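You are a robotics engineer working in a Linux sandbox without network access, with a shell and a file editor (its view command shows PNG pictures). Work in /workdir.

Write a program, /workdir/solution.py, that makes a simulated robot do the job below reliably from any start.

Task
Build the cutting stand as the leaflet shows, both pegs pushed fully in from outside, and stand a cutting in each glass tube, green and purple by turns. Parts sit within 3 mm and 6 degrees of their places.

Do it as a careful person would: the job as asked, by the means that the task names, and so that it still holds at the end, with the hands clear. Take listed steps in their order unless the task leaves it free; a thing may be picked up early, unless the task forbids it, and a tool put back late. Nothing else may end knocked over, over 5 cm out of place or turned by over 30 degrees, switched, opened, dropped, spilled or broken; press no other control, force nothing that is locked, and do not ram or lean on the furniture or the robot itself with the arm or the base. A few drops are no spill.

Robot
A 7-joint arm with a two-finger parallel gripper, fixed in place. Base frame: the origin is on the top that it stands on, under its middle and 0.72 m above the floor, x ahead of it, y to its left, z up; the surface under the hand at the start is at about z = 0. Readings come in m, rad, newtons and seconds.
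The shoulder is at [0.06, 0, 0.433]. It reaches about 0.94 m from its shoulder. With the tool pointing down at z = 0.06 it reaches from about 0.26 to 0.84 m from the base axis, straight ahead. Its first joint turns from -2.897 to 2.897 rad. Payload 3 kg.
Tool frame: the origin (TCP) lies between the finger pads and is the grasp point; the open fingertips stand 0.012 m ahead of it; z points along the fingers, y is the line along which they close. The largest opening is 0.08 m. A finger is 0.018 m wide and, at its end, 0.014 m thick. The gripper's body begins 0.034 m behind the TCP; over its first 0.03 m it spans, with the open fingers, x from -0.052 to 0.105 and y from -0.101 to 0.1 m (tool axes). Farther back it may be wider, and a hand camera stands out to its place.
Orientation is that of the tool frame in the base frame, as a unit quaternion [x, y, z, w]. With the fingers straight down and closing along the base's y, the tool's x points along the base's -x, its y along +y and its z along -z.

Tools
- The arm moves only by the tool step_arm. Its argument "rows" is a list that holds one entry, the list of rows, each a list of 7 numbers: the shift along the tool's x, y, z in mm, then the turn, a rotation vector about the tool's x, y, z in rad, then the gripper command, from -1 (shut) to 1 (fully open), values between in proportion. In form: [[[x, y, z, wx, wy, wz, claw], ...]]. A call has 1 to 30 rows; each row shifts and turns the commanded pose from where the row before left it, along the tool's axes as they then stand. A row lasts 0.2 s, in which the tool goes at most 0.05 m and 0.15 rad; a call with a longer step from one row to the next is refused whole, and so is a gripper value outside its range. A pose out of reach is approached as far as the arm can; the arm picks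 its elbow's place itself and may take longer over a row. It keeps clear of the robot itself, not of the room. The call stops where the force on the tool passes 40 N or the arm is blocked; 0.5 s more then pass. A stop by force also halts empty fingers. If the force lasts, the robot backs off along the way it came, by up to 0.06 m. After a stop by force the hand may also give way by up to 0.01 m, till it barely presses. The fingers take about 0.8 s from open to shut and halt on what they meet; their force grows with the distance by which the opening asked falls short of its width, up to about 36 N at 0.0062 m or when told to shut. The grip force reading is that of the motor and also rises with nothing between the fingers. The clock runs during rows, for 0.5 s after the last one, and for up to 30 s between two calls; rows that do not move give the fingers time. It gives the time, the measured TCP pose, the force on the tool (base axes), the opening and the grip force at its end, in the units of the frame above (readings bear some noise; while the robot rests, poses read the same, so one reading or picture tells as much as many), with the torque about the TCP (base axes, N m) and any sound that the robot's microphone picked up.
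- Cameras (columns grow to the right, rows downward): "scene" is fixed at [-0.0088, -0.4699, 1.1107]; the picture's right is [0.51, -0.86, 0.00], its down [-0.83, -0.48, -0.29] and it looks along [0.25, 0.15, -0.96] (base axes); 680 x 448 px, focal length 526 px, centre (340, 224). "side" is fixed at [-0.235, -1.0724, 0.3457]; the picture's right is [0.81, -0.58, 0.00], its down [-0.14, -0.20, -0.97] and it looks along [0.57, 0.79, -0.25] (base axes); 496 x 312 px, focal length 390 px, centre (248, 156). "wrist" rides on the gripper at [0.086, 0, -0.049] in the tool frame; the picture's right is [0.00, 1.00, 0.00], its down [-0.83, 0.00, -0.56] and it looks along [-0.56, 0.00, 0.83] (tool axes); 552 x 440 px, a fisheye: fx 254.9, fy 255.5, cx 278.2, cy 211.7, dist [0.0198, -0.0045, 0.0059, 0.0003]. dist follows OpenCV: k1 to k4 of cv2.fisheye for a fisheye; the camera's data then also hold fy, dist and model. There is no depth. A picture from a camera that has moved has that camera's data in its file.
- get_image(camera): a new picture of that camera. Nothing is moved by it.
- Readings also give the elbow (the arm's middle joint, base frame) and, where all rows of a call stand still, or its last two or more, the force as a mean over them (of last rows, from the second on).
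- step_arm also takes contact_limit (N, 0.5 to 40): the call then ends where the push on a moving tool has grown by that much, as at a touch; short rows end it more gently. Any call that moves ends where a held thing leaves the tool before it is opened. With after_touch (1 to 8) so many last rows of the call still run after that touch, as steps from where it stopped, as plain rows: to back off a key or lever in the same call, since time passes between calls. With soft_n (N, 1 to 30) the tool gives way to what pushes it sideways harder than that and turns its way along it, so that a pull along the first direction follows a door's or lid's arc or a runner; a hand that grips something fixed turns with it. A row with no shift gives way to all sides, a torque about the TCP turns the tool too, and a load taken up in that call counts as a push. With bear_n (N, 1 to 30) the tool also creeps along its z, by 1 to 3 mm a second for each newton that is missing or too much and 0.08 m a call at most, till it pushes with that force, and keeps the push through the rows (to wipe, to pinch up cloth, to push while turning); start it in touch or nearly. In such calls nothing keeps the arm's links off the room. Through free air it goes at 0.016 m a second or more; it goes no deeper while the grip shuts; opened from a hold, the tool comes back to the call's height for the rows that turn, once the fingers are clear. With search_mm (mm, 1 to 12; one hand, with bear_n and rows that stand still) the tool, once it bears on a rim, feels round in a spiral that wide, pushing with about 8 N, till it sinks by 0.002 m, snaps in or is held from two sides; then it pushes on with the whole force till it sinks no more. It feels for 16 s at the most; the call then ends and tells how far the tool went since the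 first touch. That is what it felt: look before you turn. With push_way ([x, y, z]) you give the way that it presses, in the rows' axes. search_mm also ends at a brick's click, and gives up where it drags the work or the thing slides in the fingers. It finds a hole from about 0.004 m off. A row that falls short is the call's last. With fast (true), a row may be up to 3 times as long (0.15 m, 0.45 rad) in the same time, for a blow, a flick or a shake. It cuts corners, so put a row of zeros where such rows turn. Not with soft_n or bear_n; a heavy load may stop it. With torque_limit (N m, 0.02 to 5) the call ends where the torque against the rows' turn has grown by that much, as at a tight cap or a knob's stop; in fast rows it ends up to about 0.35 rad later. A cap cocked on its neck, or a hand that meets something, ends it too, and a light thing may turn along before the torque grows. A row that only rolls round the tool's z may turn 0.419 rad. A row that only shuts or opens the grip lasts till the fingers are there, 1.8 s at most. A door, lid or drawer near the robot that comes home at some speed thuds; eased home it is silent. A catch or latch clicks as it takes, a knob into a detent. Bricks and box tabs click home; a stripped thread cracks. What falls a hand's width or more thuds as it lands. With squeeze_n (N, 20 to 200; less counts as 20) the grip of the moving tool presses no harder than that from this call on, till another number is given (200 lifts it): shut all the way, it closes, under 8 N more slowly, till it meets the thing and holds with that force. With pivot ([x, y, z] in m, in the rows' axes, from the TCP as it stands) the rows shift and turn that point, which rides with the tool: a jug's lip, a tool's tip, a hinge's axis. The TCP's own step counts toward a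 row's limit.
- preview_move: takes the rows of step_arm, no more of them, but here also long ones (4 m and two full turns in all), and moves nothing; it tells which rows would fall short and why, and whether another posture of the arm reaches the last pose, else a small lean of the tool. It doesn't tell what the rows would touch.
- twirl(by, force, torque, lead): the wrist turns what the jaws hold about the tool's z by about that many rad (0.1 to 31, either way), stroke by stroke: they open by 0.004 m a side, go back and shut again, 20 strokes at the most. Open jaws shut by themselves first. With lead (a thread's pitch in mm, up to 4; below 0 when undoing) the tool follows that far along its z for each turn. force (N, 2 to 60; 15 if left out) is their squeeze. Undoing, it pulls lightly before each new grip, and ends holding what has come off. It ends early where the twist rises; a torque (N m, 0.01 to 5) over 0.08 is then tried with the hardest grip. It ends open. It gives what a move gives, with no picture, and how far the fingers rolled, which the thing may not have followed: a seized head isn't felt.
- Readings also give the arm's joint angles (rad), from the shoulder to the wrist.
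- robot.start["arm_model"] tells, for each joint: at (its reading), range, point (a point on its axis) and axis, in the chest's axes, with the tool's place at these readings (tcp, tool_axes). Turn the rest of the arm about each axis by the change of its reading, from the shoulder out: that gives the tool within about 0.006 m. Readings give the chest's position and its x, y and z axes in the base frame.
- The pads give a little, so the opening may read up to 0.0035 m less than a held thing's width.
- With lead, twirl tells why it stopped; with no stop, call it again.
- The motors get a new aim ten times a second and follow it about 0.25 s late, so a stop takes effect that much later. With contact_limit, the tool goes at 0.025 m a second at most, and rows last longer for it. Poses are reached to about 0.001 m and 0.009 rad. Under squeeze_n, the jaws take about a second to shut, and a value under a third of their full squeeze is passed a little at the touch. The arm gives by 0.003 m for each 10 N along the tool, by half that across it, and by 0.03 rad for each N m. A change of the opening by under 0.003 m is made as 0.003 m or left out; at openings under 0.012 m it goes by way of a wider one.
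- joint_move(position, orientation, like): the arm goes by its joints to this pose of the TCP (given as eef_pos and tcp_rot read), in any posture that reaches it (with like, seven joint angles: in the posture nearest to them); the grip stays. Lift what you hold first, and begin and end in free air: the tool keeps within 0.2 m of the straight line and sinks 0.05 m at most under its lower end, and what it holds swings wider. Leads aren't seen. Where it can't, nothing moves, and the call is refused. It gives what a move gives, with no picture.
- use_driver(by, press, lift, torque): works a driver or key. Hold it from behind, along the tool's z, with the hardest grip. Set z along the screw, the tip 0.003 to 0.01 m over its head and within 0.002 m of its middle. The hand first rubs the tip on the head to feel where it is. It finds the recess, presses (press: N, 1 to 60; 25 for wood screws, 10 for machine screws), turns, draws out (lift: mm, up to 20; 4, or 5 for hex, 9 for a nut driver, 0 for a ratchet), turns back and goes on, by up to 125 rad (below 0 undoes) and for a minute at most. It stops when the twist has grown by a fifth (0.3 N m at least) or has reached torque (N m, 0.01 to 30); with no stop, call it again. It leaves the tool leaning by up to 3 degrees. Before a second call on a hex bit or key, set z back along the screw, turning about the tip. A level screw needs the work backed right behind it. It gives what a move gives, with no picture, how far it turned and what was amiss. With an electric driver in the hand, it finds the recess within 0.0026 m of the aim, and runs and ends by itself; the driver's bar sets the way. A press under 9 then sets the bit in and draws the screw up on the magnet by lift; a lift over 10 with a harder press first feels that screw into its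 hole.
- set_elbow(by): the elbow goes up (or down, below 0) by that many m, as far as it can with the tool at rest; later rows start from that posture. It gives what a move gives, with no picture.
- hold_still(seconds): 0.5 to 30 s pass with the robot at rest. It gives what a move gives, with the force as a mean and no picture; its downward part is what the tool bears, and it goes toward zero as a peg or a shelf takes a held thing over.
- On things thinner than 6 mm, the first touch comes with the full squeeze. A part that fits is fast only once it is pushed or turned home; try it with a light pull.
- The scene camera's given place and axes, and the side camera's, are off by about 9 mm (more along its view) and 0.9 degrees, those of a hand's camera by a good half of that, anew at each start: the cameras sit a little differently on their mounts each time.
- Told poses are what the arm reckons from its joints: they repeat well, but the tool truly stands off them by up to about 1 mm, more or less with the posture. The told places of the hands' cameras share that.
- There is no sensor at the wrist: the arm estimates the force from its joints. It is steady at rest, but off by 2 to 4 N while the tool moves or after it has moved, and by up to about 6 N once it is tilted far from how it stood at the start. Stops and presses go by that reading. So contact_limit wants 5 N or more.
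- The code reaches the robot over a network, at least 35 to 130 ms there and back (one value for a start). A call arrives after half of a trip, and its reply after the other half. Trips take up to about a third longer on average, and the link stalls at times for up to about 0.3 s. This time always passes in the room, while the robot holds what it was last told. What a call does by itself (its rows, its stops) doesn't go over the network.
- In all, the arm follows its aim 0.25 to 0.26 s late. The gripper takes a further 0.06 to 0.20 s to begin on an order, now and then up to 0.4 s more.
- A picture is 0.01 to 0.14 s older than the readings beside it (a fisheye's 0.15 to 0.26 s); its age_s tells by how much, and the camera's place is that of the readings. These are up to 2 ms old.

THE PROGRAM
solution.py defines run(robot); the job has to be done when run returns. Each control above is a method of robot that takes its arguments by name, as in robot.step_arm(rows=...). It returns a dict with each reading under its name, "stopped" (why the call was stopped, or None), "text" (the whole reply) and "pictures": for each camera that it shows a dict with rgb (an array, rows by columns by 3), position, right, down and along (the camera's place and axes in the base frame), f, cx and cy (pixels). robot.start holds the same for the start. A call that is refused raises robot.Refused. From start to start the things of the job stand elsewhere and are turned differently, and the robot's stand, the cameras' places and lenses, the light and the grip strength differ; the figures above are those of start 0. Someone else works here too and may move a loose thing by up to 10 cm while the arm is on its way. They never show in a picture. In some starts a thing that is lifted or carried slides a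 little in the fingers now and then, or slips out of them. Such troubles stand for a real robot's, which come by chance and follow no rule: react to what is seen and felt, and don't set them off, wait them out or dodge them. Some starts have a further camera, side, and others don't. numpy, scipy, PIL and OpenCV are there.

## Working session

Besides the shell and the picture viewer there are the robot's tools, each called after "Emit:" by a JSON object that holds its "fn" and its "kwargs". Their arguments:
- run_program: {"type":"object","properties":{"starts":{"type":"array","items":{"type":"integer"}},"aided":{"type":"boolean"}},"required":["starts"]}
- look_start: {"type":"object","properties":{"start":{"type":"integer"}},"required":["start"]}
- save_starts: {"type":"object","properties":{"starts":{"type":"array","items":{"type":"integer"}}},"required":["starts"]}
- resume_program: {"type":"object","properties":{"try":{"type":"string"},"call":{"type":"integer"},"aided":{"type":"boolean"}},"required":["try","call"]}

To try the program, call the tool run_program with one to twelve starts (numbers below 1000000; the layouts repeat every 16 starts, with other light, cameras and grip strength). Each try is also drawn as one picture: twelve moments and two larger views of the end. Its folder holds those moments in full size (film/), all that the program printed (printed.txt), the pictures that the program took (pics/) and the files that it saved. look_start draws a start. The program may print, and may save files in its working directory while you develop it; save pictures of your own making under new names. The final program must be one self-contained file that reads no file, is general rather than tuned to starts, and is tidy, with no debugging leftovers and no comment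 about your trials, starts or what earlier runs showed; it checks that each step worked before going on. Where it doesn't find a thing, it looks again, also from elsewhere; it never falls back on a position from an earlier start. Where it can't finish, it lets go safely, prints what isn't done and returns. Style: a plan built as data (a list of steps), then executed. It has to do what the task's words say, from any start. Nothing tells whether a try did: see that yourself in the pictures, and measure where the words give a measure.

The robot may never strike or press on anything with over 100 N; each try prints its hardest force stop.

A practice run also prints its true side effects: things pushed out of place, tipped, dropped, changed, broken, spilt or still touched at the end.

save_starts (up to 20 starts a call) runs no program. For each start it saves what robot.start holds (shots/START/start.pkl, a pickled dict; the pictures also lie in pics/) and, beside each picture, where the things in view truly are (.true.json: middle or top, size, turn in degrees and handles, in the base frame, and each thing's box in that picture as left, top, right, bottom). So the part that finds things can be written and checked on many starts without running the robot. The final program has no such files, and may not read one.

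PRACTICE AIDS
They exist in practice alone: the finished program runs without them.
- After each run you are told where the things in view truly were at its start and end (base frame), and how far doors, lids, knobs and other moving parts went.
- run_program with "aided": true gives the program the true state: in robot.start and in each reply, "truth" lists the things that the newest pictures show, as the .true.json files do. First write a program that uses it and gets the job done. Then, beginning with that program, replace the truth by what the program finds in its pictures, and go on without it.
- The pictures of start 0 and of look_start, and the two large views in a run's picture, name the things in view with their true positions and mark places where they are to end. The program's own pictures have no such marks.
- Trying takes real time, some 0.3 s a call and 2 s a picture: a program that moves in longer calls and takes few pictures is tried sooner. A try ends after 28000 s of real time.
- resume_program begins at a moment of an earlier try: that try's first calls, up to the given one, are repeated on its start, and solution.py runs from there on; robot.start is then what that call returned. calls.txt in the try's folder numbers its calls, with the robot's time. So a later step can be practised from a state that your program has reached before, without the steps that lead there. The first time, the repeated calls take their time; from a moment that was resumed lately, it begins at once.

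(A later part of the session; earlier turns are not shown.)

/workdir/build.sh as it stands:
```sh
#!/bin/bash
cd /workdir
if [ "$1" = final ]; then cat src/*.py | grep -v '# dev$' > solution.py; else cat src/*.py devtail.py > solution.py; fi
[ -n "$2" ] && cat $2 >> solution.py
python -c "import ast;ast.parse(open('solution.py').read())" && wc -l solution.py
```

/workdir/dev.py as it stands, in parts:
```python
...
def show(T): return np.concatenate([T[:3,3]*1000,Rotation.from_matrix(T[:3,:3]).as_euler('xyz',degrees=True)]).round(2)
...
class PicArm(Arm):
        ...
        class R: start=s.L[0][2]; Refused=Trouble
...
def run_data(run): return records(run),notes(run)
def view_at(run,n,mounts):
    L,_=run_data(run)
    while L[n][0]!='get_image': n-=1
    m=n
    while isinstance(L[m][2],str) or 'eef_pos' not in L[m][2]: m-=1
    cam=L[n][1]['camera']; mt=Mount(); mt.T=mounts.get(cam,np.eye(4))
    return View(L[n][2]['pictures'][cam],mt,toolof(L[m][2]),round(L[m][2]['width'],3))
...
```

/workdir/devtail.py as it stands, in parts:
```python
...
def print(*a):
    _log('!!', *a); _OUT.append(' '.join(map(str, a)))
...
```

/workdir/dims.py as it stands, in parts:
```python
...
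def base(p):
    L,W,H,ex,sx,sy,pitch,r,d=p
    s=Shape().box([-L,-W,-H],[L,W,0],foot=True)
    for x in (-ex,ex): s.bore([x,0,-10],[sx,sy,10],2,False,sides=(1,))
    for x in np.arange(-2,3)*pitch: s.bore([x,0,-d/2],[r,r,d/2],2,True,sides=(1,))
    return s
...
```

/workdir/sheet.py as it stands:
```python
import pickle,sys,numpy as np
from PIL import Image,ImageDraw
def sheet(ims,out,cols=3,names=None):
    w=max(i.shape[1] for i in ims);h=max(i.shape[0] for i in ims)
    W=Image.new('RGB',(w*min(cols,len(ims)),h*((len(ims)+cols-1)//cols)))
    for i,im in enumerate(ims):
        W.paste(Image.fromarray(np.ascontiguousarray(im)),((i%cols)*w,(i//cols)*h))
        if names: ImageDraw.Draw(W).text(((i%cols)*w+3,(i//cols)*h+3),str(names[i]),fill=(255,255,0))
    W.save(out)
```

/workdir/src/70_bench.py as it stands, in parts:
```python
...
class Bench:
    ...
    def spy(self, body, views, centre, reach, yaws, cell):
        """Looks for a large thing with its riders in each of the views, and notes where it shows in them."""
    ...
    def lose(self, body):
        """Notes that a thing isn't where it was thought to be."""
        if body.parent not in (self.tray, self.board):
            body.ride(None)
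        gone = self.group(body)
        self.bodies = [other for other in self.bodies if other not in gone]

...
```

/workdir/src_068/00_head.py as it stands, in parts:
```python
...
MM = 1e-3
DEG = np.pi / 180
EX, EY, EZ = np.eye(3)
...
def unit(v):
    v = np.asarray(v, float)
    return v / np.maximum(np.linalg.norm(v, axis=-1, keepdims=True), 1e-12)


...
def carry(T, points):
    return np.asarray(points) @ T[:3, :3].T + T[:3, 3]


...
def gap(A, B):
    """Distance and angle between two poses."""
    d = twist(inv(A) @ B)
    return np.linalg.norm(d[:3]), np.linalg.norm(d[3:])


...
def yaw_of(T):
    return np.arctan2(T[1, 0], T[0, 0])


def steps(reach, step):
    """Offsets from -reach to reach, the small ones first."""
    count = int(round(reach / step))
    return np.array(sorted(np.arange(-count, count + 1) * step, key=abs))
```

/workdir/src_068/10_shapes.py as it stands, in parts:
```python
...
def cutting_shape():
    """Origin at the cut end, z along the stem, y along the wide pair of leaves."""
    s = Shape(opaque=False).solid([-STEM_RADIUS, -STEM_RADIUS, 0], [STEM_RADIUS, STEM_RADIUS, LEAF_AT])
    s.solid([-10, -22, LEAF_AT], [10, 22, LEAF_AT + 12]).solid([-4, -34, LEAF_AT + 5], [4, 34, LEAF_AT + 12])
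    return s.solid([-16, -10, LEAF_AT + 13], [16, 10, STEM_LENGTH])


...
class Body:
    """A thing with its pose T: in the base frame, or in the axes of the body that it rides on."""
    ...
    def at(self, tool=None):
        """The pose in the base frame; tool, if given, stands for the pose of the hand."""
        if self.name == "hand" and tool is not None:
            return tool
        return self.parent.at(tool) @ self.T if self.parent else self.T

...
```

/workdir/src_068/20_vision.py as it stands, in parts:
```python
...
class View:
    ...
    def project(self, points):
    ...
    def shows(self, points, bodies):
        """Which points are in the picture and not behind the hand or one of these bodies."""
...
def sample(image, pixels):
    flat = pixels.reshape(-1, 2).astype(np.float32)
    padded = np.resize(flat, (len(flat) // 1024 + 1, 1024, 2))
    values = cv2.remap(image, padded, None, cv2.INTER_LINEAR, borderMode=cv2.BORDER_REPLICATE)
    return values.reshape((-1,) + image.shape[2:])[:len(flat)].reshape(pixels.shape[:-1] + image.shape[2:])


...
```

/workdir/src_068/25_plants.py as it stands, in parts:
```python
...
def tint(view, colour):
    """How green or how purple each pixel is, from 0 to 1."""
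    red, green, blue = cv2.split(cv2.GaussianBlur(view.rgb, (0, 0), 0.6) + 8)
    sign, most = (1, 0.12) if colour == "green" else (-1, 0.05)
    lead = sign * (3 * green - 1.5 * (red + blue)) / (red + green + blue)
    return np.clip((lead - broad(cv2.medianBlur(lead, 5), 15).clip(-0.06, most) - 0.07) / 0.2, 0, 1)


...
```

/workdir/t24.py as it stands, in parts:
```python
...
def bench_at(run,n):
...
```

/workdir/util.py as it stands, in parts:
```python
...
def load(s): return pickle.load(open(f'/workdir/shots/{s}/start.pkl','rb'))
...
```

View /workdir/v/ov.png

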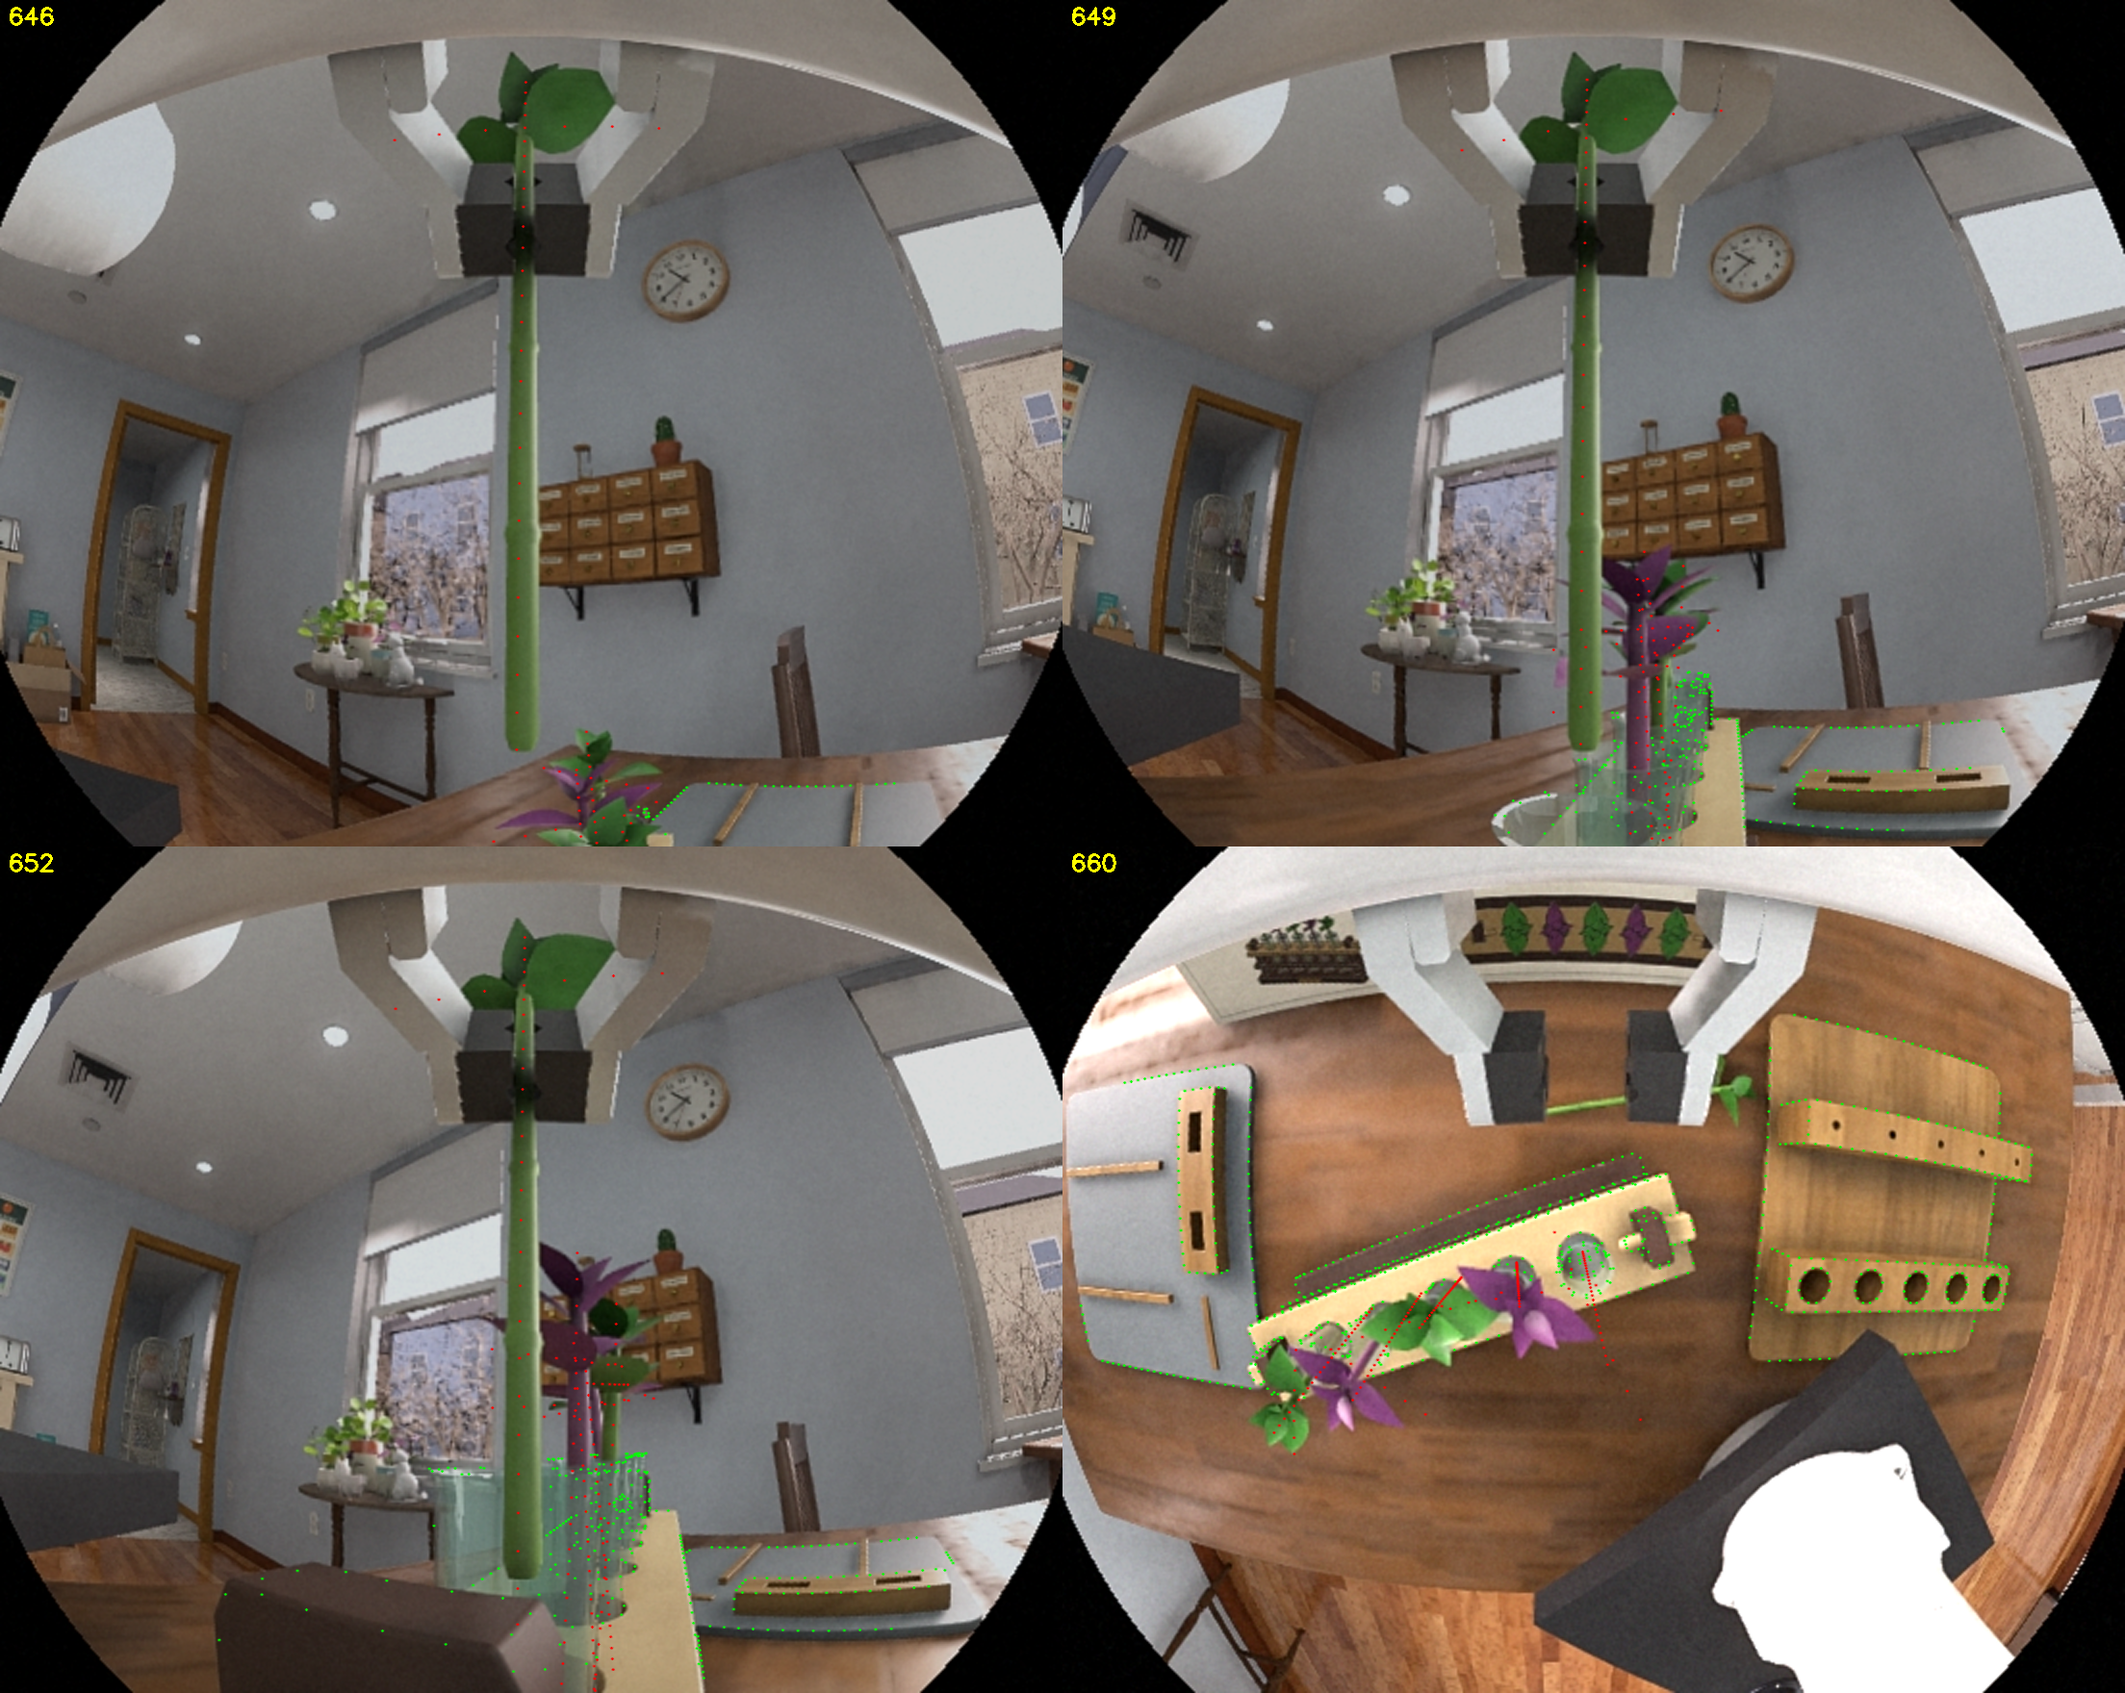

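```bash
cd /workdir && cat src/25_plants.py; grep -c "doesn't show on the stand" runs/0{31,35,54,63,68}_start*/log.txt | grep -v ":0"; cat runs/0{31,35,54,63,68}_start*/log.txt | grep '^!!' | sed 's/^!! [^:]*: //; s/green\|purple//' | sort | uniq -c | sort -rn | cut -c1-120
```

```text
# ---------------------------------------------------------------- cuttings in pictures

LEAVES = np.array([(0, 8, 134), (0, 14, 137), (0, 20, 139), (0, 26, 139), (0, 30, 139), (5, 14, 137), (-5, 14, 137),
                   (3, 22, 139), (-3, 22, 139), (6, -2, 146), (11, -3.5, 149), (0, 6, 153), (0, 0, 142), (0, 0, 150)]) * MM
LEAVES = np.concatenate([LEAVES, LEAVES * [-1, -1, 1]])
SPINE = np.outer(np.arange(1.5, 128, 4), EZ) * MM
BARE = np.array([(0, 0, -7), (0, 0, -4), (0, 0, -1.5), (0, 0, 166)]) * MM     # just past its two ends
HALO = Shape().solid([-6, -6, -4], [6, 6, 130]).solid([-15, -37, 125], [15, 37, 147]).solid([-19, -16, 140], [19, 16, 163])
PRINTED_PLANTS = Shape().solid([25, -1, 22], [178, 1, 70])
MIDDLE = pose(STEM_LENGTH / 2 * MM * EZ)
OTHER = {"green": "purple", "purple": "green"}


def broad(image, size):
    """The image without its bright features narrower than this."""
    return cv2.morphologyEx(image, cv2.MORPH_OPEN, cv2.getStructuringElement(cv2.MORPH_ELLIPSE, (size | 1, size | 1)))


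@functools.lru_cache(32)
def tint(view, colour):
    """How green or how purple each pixel is, from 0 to 1."""
    red, green, blue = cv2.split(cv2.GaussianBlur(view.rgb, (0, 0), 0.6) + 8)
    sign, most = (1, 0.12) if colour == "green" else (-1, 0.05)
    lead = sign * (3 * green - 1.5 * (red + blue)) / (red + green + blue)
    return np.clip((lead - broad(cv2.medianBlur(lead, 5), 15).clip(-0.06, most) - 0.07) / 0.2, 0, 1)


@functools.lru_cache(16)
def foliage(view):
    """How much each pixel is covered by a plant, from 0 to 1."""
    return cv2.dilate(np.maximum(tint(view, "green"), tint(view, "purple")), np.ones((3, 3), np.uint8))


def tinted(view, colour, points, bodies):
    """Which points show in this colour, and which show at all: plants of the other colour hide them too."""
    pixels = view.project(points)
    hit = sample(cv2.dilate(tint(view, colour), np.ones((3, 3), np.uint8)), pixels) > 0.4
    shown = view.shows(points, bodies) & (hit | (sample(tint(view, OTHER[colour]), pixels) < 0.3))
    return hit & shown, shown


def likeness(cutting, changes, views):
    """How much the views show of a cutting after each of these changes of its pose, summed over its points."""
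    total = np.zeros(len(changes))
    for view in views:
        poses, image = cutting.at(view.tool) @ changes, tint(view, cutting.colour)
        spine, leaves, bare = (points @ poses[:, :3, :3].transpose(0, 2, 1) + poses[:, None, :3, 3]
                               for points in (SPINE, LEAVES, BARE))
        side = STEM_RADIUS * MM * unit(np.cross(poses[:, None, :3, 2], spine - view.eye))
        marks = [(leaves, 0.8), (bare, -0.7)] + [(spine + k * side, weight) for k, weight in
                                                 ((-2.1, -0.25), (-0.45, 0.5), (0.45, 0.5), (2.1, -0.25))]
        for points, weight in marks:
            pixels = view.project(points)
            total += weight * (sample(image, pixels) * view.inside(pixels, 0)).sum(1)
    return total


def twirls(shifts):
    """Changes of a cutting's pose: each roll about its stem, with each of these shifts along it, in mm."""
    return mixes([0, 0, list(shifts)], [0, 0, steps(80, 20)])


@functools.lru_cache(None)
def leanings():
    """Poses that a cutting may take in a tube, from the one in which it stands upright in the middle."""
    x, y, a, b, lift, roll = np.random.default_rng(0).uniform(-1, 1, (6, 2500))
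    foot, rim = np.column_stack([6 * x, 6 * y, 30 * lift ** 4]) * MM, np.column_stack([9 * a, 9 * b, 0 * a]) * MM
    return pose(foot, np.cross(EZ, rim - foot) / (TUBE_LENGTH * MM)) @ turned(roll * np.pi / 2)


def cutting_match(cutting, views, bodies):
    points = np.concatenate([SPINE, LEAVES[::2]])
    hits, shown = np.sum([tinted(v, cutting.colour, carry(cutting.at(v.tool), points), bodies) for v in views], (0, 2))
    return Match(hits / max(shown, 1), int(shown))


def fit_cutting(cutting, views, bodies, wide, about=MIDDLE):
    """Moves a cutting to where the views show it; wide tells how far off it may be, in the axes of about."""
    draw = np.random.default_rng(0)
    mean, scatter = np.zeros(6), np.diag(wide)
    for _ in range(14):
        tries = mean + draw.normal(size=(140, 6)) @ scatter.T
        changes = about @ pose(tries[:, :3], tries[:, 3:]) @ inv(about)
        best = tries[np.argsort(0.15 * ((tries / wide) ** 2).sum(1) - likeness(cutting, changes, views))[:20]]
        scatter = np.linalg.cholesky(0.7 * (best - mean).T @ (best - mean) / len(best) + 0.3 * scatter @ scatter.T)
        mean = best.mean(0)
    cutting.T = cutting.T @ about @ pose(mean[:3], mean[3:]) @ inv(about)
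    return cutting_match(cutting, views, bodies)


def stem_shows(cutting, views, bodies, least):
    """Whether a cutting's stem shows in its colour in each view where it should, and in so many at least."""
    hits, shown = np.array([np.sum(tinted(v, cutting.colour, carry(cutting.at(v.tool), SPINE), bodies), 1) for v in views]).T
    return (shown >= 8).sum() >= least and (hits >= 0.65 * shown)[shown >= 8].all()


def stem_points(colour, views, bodies, centre, reach):
    """Points within reach of a centre where the views agree on a thin thing of this colour, and which views do."""
    points, stems = [], []
    page = inv(next(body for body in bodies if body.name == "leaflet").T)
    for view in views:
        distance, image = np.linalg.norm(centre - view.eye), tint(view, colour)
        thin = image - broad(image, int(3 + 3 * STEM_RADIUS * MM * view.focal[0] / max(distance - 0.08, 0.06)))
        pixels = np.argwhere(thin > 0.2)[:, ::-1]
        printed = PRINTED_PLANTS.hides(carry(page, view.eye), carry(page, view.eye + 2 * view.rays(pixels)))
        thin[tuple(pixels[printed].T[::-1])] = 0
        stems.append(cv2.dilate(thin, np.ones((2, 2), np.uint8)))
        pixels = np.argwhere(thin > 0.45)[:, ::-1]
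        pixels = thinned(pixels[view.inside(pixels)], 2500)
        along = np.arange(max(distance - reach, 0.05), distance + reach, 0.003)
        cloud = (view.eye + view.rays(pixels)[:, None] * along[:, None]).reshape(-1, 3)
        points.append(cloud[(np.abs(cloud[:, 2] - 0.09) < 0.092) & (np.linalg.norm(cloud - centre, axis=1) < reach)])
    points = np.unique(np.round(np.concatenate(points) / 0.002), axis=0) * 0.002
    hits = np.array([sample(thin, view.project(points)) > 0.35 for view, thin in zip(views, stems)])
    points, hits = points[hits.sum(0) >= 2], hits[:, hits.sum(0) >= 2]
    coloured, shown = np.stack([tinted(view, colour, points, bodies) for view in views], 1)
    likely = ((hits & shown).sum(0) >= 2) & (coloured.sum(0) >= 0.74 * shown.sum(0))
    return points[likely], (hits & shown)[:, likely].T


def stem_through(points, votes):
    """A pose whose z axis runs along the best straight row among the points, with its origin in the row's middle."""
    a, b = points[np.random.default_rng(len(points)).choice(len(points), (2, 6000), p=votes ** 3 / sum(votes ** 3))]
    apart = np.abs(np.linalg.norm(b - a, axis=1) - 0.085) < 0.055
    points, votes = thinned(points, 3000), thinned(votes, 3000)
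    most, best = 24, None
    for start, end in zip(a[apart][:700], b[apart]):
        offsets = points - (start + end) / 2
        along = offsets @ unit(end - start)
        near = ((offsets ** 2).sum(1) - along ** 2 < 0.0025 ** 2) & (np.abs(along) < 0.1)
        filled = np.zeros(41)
        np.maximum.at(filled, np.round(along[near] / 0.005).astype(int) + 20, votes[near])
        if filled.sum() > most:
            most, best = filled.sum(), points[near]
    if best is None:
        return None
    axes = np.linalg.svd(best - best.mean(0), full_matrices=False)[2]
    return frame(best.mean(0) + axes[0] * np.percentile((best - best.mean(0)) @ axes[0], [0, 100]).mean(), axes[0], axes[1])


def find_cuttings(colour, views, bodies, centre, reach, likely=()):
    """The cuttings of a colour that the views show near a centre; likely are poses to try first."""
    (points, hits), found, likely = stem_points(colour, views, bodies, centre, reach), [], list(likely)
    slides = np.concatenate([pose(turn=flip * np.pi * EX) @ inv(MIDDLE) @ twirls(range(-52, 53, 4)) for flip in (0, 1)])
    for _ in range(len(likely) + 8):
        if likely:
            line, ways = likely.pop(0), [twirls([0])]
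        else:
            line = stem_through(points, hits.sum(1)) if len(points) > 10 else None
            ways = [slides, twirls(range(-16, 17, 2))]
            if line is None:
                break
        cutting = Body(f"{colour} cutting", cutting_shape(), line, kind="cutting", colour=colour)
        for changes in ways:
            cutting.T = cutting.T @ changes[likeness(cutting, changes, views).argmax()]
            match = fit_cutting(cutting, views, bodies, spread([1.2, 1.2, 2], [1.5, 1.5, 10]))
        own = np.linalg.norm(carry(inv(cutting.T), points)[:, :2], axis=1) < 0.003
        distinct = own.sum() > 20 or len(ways) == 1 and stem_shows(cutting, views, bodies, 3)
        if match.share > 0.78 and match.count > 20 * len(views) and distinct:
            found.append(cutting)
            back = inv(cutting.T)
            for index, view in enumerate(views):
                hits[:, index] &= ~HALO.hides(carry(back, view.eye), carry(back, 3 * points - 2 * view.eye))
        left = (hits.sum(1) >= 2) & (np.linalg.norm(carry(inv(line), points)[:, :2], axis=1) > 0.004)
        points, hits = points[left], hits[left]
    return found
runs/035_start12014/log.txt:1
runs/035_start2018/log.txt:1
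runs/054_start20000/log.txt:1
runs/068_start30007/log.txt:1
     54 !! The stand is built, with a cutting in each tube.
     19 the tube doesn't go in
     17 no free way for the arm
      9 the  cutting is hard to get at
      7 the stand is nowhere to be seen
      7 the  cutting isn't where it was
      5 the  cutting slipped out of the fingers
      5 the  cutting can't be brought to its place
      4 the part in the hand was lost on the way
      4 the base has moved
      4 the  cutting doesn't show on the stand
      2 the top rail slipped out of the fingers
      2 the  cutting wasn't caught
      1 tube 3 in the stand; tube 4 in the stand; tube 5 in the stand;  cutting in tube 1; purple cutting in tube 2; gre
      1 tube 3 in the stand;  cutting in tube 1; purple cutting in tube 2; green cutting in tube 3; purple cutting in tu
      1 the tube slipped out of the fingers
      1 the tube doesn't sit right
      1 the lower rail slipped out of the fingers
      1 the  cutting doesn't go in
      1 the  cutting doesn't go all the way down
      1 !! Traceback (most recent call last):
      1  cutting in tube 2; board back in its place
```

```bash
cd /workdir && grep -n "STEM_RADIUS\b.*=\|LEAF_AT.*=" src/*.py | head -3; cat > t92.py <<'E'
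from dev import *
import re
def girth(view,c,zs):
    T=c.at(view.tool); spine=carry(T,np.outer(zs*MM,EZ)); side=unit(np.cross(T[:3,2],spine-view.eye))
    offs=np.arange(-7,7.01,0.1)
    pts=spine[:,None]+offs[:,None]*MM*side[:,None]
    px=view.project(pts); rgb=sample(view.rgb,px)
    ok=view.shows(spine,[])
    return offs,rgb,sample(tint(view,c.colour),px),ok
out=[]
for run in sorted(glob.glob('runs/068_start*')+glob.glob('runs/063_start*')):
    run=run.split('/')[1]; L,N=run_data(run); seen=set()
    for n,tag,st in N:
        if tag.strip()=='held' and any(b[1]=='cutting' and b[5]=='hand' for b in st['bodies']):
            v=view_at(run,n,st['mounts']); b=[b for b in st['bodies'] if b[5]=='hand'][0]
            c=Body(b[0],cutting_shape(),b[4],Body('hand',None,v.tool),'cutting',b[2])
            zs=np.arange(3,110,2.0); offs,rgb,t,ok=girth(v,c,zs)
            dist=np.linalg.norm(carry(c.at(v.tool),np.outer(zs*MM,EZ))-v.eye,axis=1)
            out.append((run,n,b[2],zs,offs,rgb.astype(np.float16),t.astype(np.float16),ok,dist,show(b[4]@st['grip'][0]),show(st['grip'][0])))
pickle.dump(out,open('v/girth.pkl','wb')); print(len(out))
E
time ./py t92.py
```

```text
src/10_shapes.py:148:STEM_LENGTH, STEM_RADIUS, LEAF_AT = 157.0, 2.5, 130.0
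371<sys>:0: UserWarning: Gimbal lock detected. Setting third angle to zero since it is not possible to uniquely determine all angles.

real	0m8.140s
user	0m5.599s
sys	0m2.333s
```

```bash
cd /workdir && cat > t93.py <<'E'
from dev import *
out=pickle.load(open('v/girth.pkl','rb')); R=[]
for run,n,col,zs,offs,rgb,t,ok,dist,off,g in out:
    rgb=rgb.astype(float); t=t.astype(float)
    # strongest colour step on each side
    d=np.linalg.norm(rgb[:,4:]-rgb[:,:-4],axis=-1); o=offs[2:-2]
    m=ok&(zs<45)
    if m.sum()<8: continue
    w=[]
    for k in np.nonzero(m)[0]:
        tt=t[k]; pk=tt[np.abs(offs)<2].max()
        if pk<0.5: continue
        c=np.argmax(tt*(np.abs(offs)<2)); l=c; r=c
        while l>0 and tt[l]>0.5*pk: l-=1
        while r<len(tt)-1 and tt[r]>0.5*pk: r+=1
        # refine on colour gradient
        a=np.abs(o-offs[l])<0.9; b=np.abs(o-offs[r])<0.9
        if not a.any() or not b.any(): continue
        w.append((offs[r]-offs[l], o[b][d[k][b].argmax()]-o[a][d[k][a].argmax()]))
    if len(w)<6: continue
    w=np.median(w,0); R.append((run,n,col,*w,dist[m].mean()*1e3,g[2],g[4],off[4]))
for col in ('green','purple'):
    A=np.array([r[3:] for r in R if r[2]==col]); print(col,len(A),np.percentile(A[:,0],[1,5,25,50,75,95,99]),np.percentile(A[:,1],[1,5,25,50,75,95,99]))
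for r in R:
    if r[0].endswith(('30007','30006')) : print(r[0],r[1],r[2],np.round(r[3:],2))
print()
for r in sorted(R,key=lambda r:-abs(r[4]-5))[:25]: print(r[0],r[1],r[2],np.round(r[3:],2))
E
./py t93.py
```

```text
green 214 [ 2.656  3.332  3.8    4.1    4.4    4.935 13.103] [ 2.8    3.6    4.012  4.3    4.45   4.9   12.059]
purple 144 [ 2.072  2.6    3.3    3.7    4.     4.685 14.   ] [ 2.3    2.63   3.7    4.1    4.4    5.077 12.857]
068_start30006 381 green [  4.     4.1   88.11 112.04  60.    -0.74]
068_start30006 384 green [  3.9    4.    88.52 112.04  60.    -0.81]
068_start30006 386 green [  3.9    4.1   85.45 112.04  60.    -0.02]
068_start30006 451 purple [ 4.    4.3  82.12 35.59 86.47  0.85]
068_start30006 486 purple [  3.4    3.7   69.55 112.35  75.    -0.05]
068_start30006 489 purple [  3.5    4.1   69.55 112.35  75.    -0.04]
068_start30006 491 purple [  3.3    4.1   69.03 112.35  75.    -0.04]
068_start30006 522 green [  3.8    4.5  100.98  38.93 -77.22  -0.92]
068_start30006 637 purple [ 14.    12.7  179.47 115.22 -60.     1.18]
068_start30006 640 purple [ 14.    12.3  179.67 115.22 -60.     1.43]
068_start30006 642 purple [ 14.    13.2  179.88 115.22 -60.     1.42]
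068_start30006 673 green [  3.3    4.    46.37 106.    90.     0.01]
068_start30006 676 green [  3.9    4.2   46.78 106.    90.    -0.07]
068_start30006 678 green [  3.4    4.2   46.42 106.    90.    -0.11]
068_start30006 709 green [  4.3    4.4   59.62 114.2   79.06  -0.94]
068_start30006 744 green [  3.8    3.9   94.12 115.22  60.    -0.07]
068_start30006 747 green [  3.9    4.1   94.09 115.22  60.    -0.01]
068_start30006 749 green [  3.75   3.85  91.48 115.22  60.    -0.07]
068_start30007 457 green [  4.4    4.4   96.44 112.04  60.     0.09]
068_start30007 460 green [  4.7    4.3   95.84 112.04  60.     0.19]
068_start30007 462 green [  4.8    4.9  102.15 112.04  60.    -5.3 ]
068_start30007 494 purple [  4.6    4.4   94.64 112.04  60.     0.07]
068_start30007 497 purple [  4.6    4.4   94.29 112.04  60.     0.42]
068_start30007 499 purple [  4.4    4.55  98.21 112.04  60.    -1.92]
068_start30007 533 green [  4.1    4.4   76.98 102.35  75.    -0.65]
068_start30007 536 green [  4.2    4.4   76.83 102.35  75.    -0.68]
068_start30007 538 green [  4.     4.4   77.21 102.35  75.    -0.67]
068_start30007 571 purple [  1.8    2.5  116.18  48.23 -53.42   0.66]
068_start30007 609 purple [  4.3    4.4   77.47 112.35  75.     0.13]
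068_start30007 612 purple [  4.4    4.5   77.46 112.35  75.     0.11]
068_start30007 614 purple [  4.     4.5   77.46 112.35  75.     0.14]
068_start30007 646 green [ 3.9   4.3  77.25 90.35 75.   -0.79]
068_start30007 649 green [ 4.    4.5  76.89 90.35 75.   -1.14]
068_start30007 652 green [ 4.45  4.7  77.06 90.35 75.   -0.83]
068_start30007 704 green [  4.     3.9   78.31 112.35  75.    -0.22]
068_start30007 707 green [  4.     4.4   78.12 112.35  75.    -0.2 ]
068_start30007 709 green [  3.8    4.3   78.18 112.35  75.    -0.19]

068_start30006 642 purple [ 14.    13.2  179.88 115.22 -60.     1.42]
063_start20046 543 green [ 14.    13.1  183.65 112.04 -60.     0.93]
063_start20046 545 green [ 14.    13.1  183.6  112.04 -60.     0.98]
068_start30002 661 purple [ 14.    12.9  195.23 112.04 -60.    -0.11]
063_start20046 540 green [ 14.    12.8  183.63 112.04 -60.     0.98]
068_start30002 659 purple [ 14.    12.8  195.25 112.04 -60.     0.06]
068_start30006 637 purple [ 14.    12.7  179.47 115.22 -60.     1.18]
068_start30002 656 purple [ 14.    12.5  195.03 112.04 -60.    -0.18]
068_start30006 640 purple [ 14.    12.3  179.67 115.22 -60.     1.43]
063_start20045 648 purple [  2.5    1.8   84.5  112.35  75.    -1.34]
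063_start20039 503 purple [  1.9    2.3  123.23  46.99 -51.81  -0.24]
063_start20042 586 purple [  3.     2.3   88.18 111.68  75.    -0.81]
063_start20042 666 purple [  2.7    2.4   90.98 112.35  75.    -0.25]
063_start20045 643 purple [  2.3    2.4   93.53 112.35  75.    -6.68]
063_start20045 650 purple [  2.3    2.5   84.71 112.35  75.    -0.89]
068_start30007 571 purple [  1.8    2.5  116.18  48.23 -53.42   0.66]
063_start20042 669 purple [  2.55   2.6   90.95 112.35  75.    -0.24]
063_start20042 499 purple [  2.3    2.8   90.17 112.35  75.    -0.38]
063_start20042 625 green [  2.5    2.8  108.04  93.22  60.    -4.17]
063_start20045 461 green [ 2.6   2.8  97.43 79.22 60.    1.04]
063_start20045 464 green [ 2.7   2.8  97.88 79.22 60.    0.91]
068_start30009 639 green [  3.5    2.8  197.54 116.   -90.     0.29]
063_start20042 514 purple [  2.9    2.9   90.19 112.35  75.    -0.67]
063_start20042 628 green [  3.     2.9  109.01  93.22  60.    -4.39]
063_start20042 630 green [  2.9    2.9  109.15  93.22  60.    -7.59]
```

```bash
cd /workdir && ./build.sh && cat > t94.py <<'E'
from dev import *
from t24 import bench_at
for run,n0,ns in (('068_start30003',383,[389,392]),('068_start30003',383,[401,404]),('068_start30003',383,[401]),('068_start30009',456,[465,469]),('068_start30002',354,[373,379])):
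    w=bench_at(run,n0); b=w.bench; L,N=run_data(run); true=b.base.T.copy(); b.lose(b.base)
    print(run,ns,b.spy(b.base,[view_at(run,n,N[-1][2]['mounts']) for n in ns],true[:3,3],0.15,yaw_of(true)+steps(88,2)*DEG,0.003),gap(true,b.base.T))
E
./py t94.py
```

```text
2935 solution.py
068_start30003 [389, 392] True (np.float64(0.0008481047349396625), np.float64(0.01319552875357047))
068_start30003 [401, 404] True (np.float64(0.0008477270563907552), np.float64(0.013000009328334868))
068_start30003 [401] True (np.float64(0.0009186184791749651), np.float64(0.012882772366410092))
068_start30009 [465, 469] True (np.float64(0.0002866120684332597), np.float64(0.0036340587204818932))
068_start30002 [373, 379] True (np.float64(0.0008342804520371734), np.float64(0.0033756179366857936))
```

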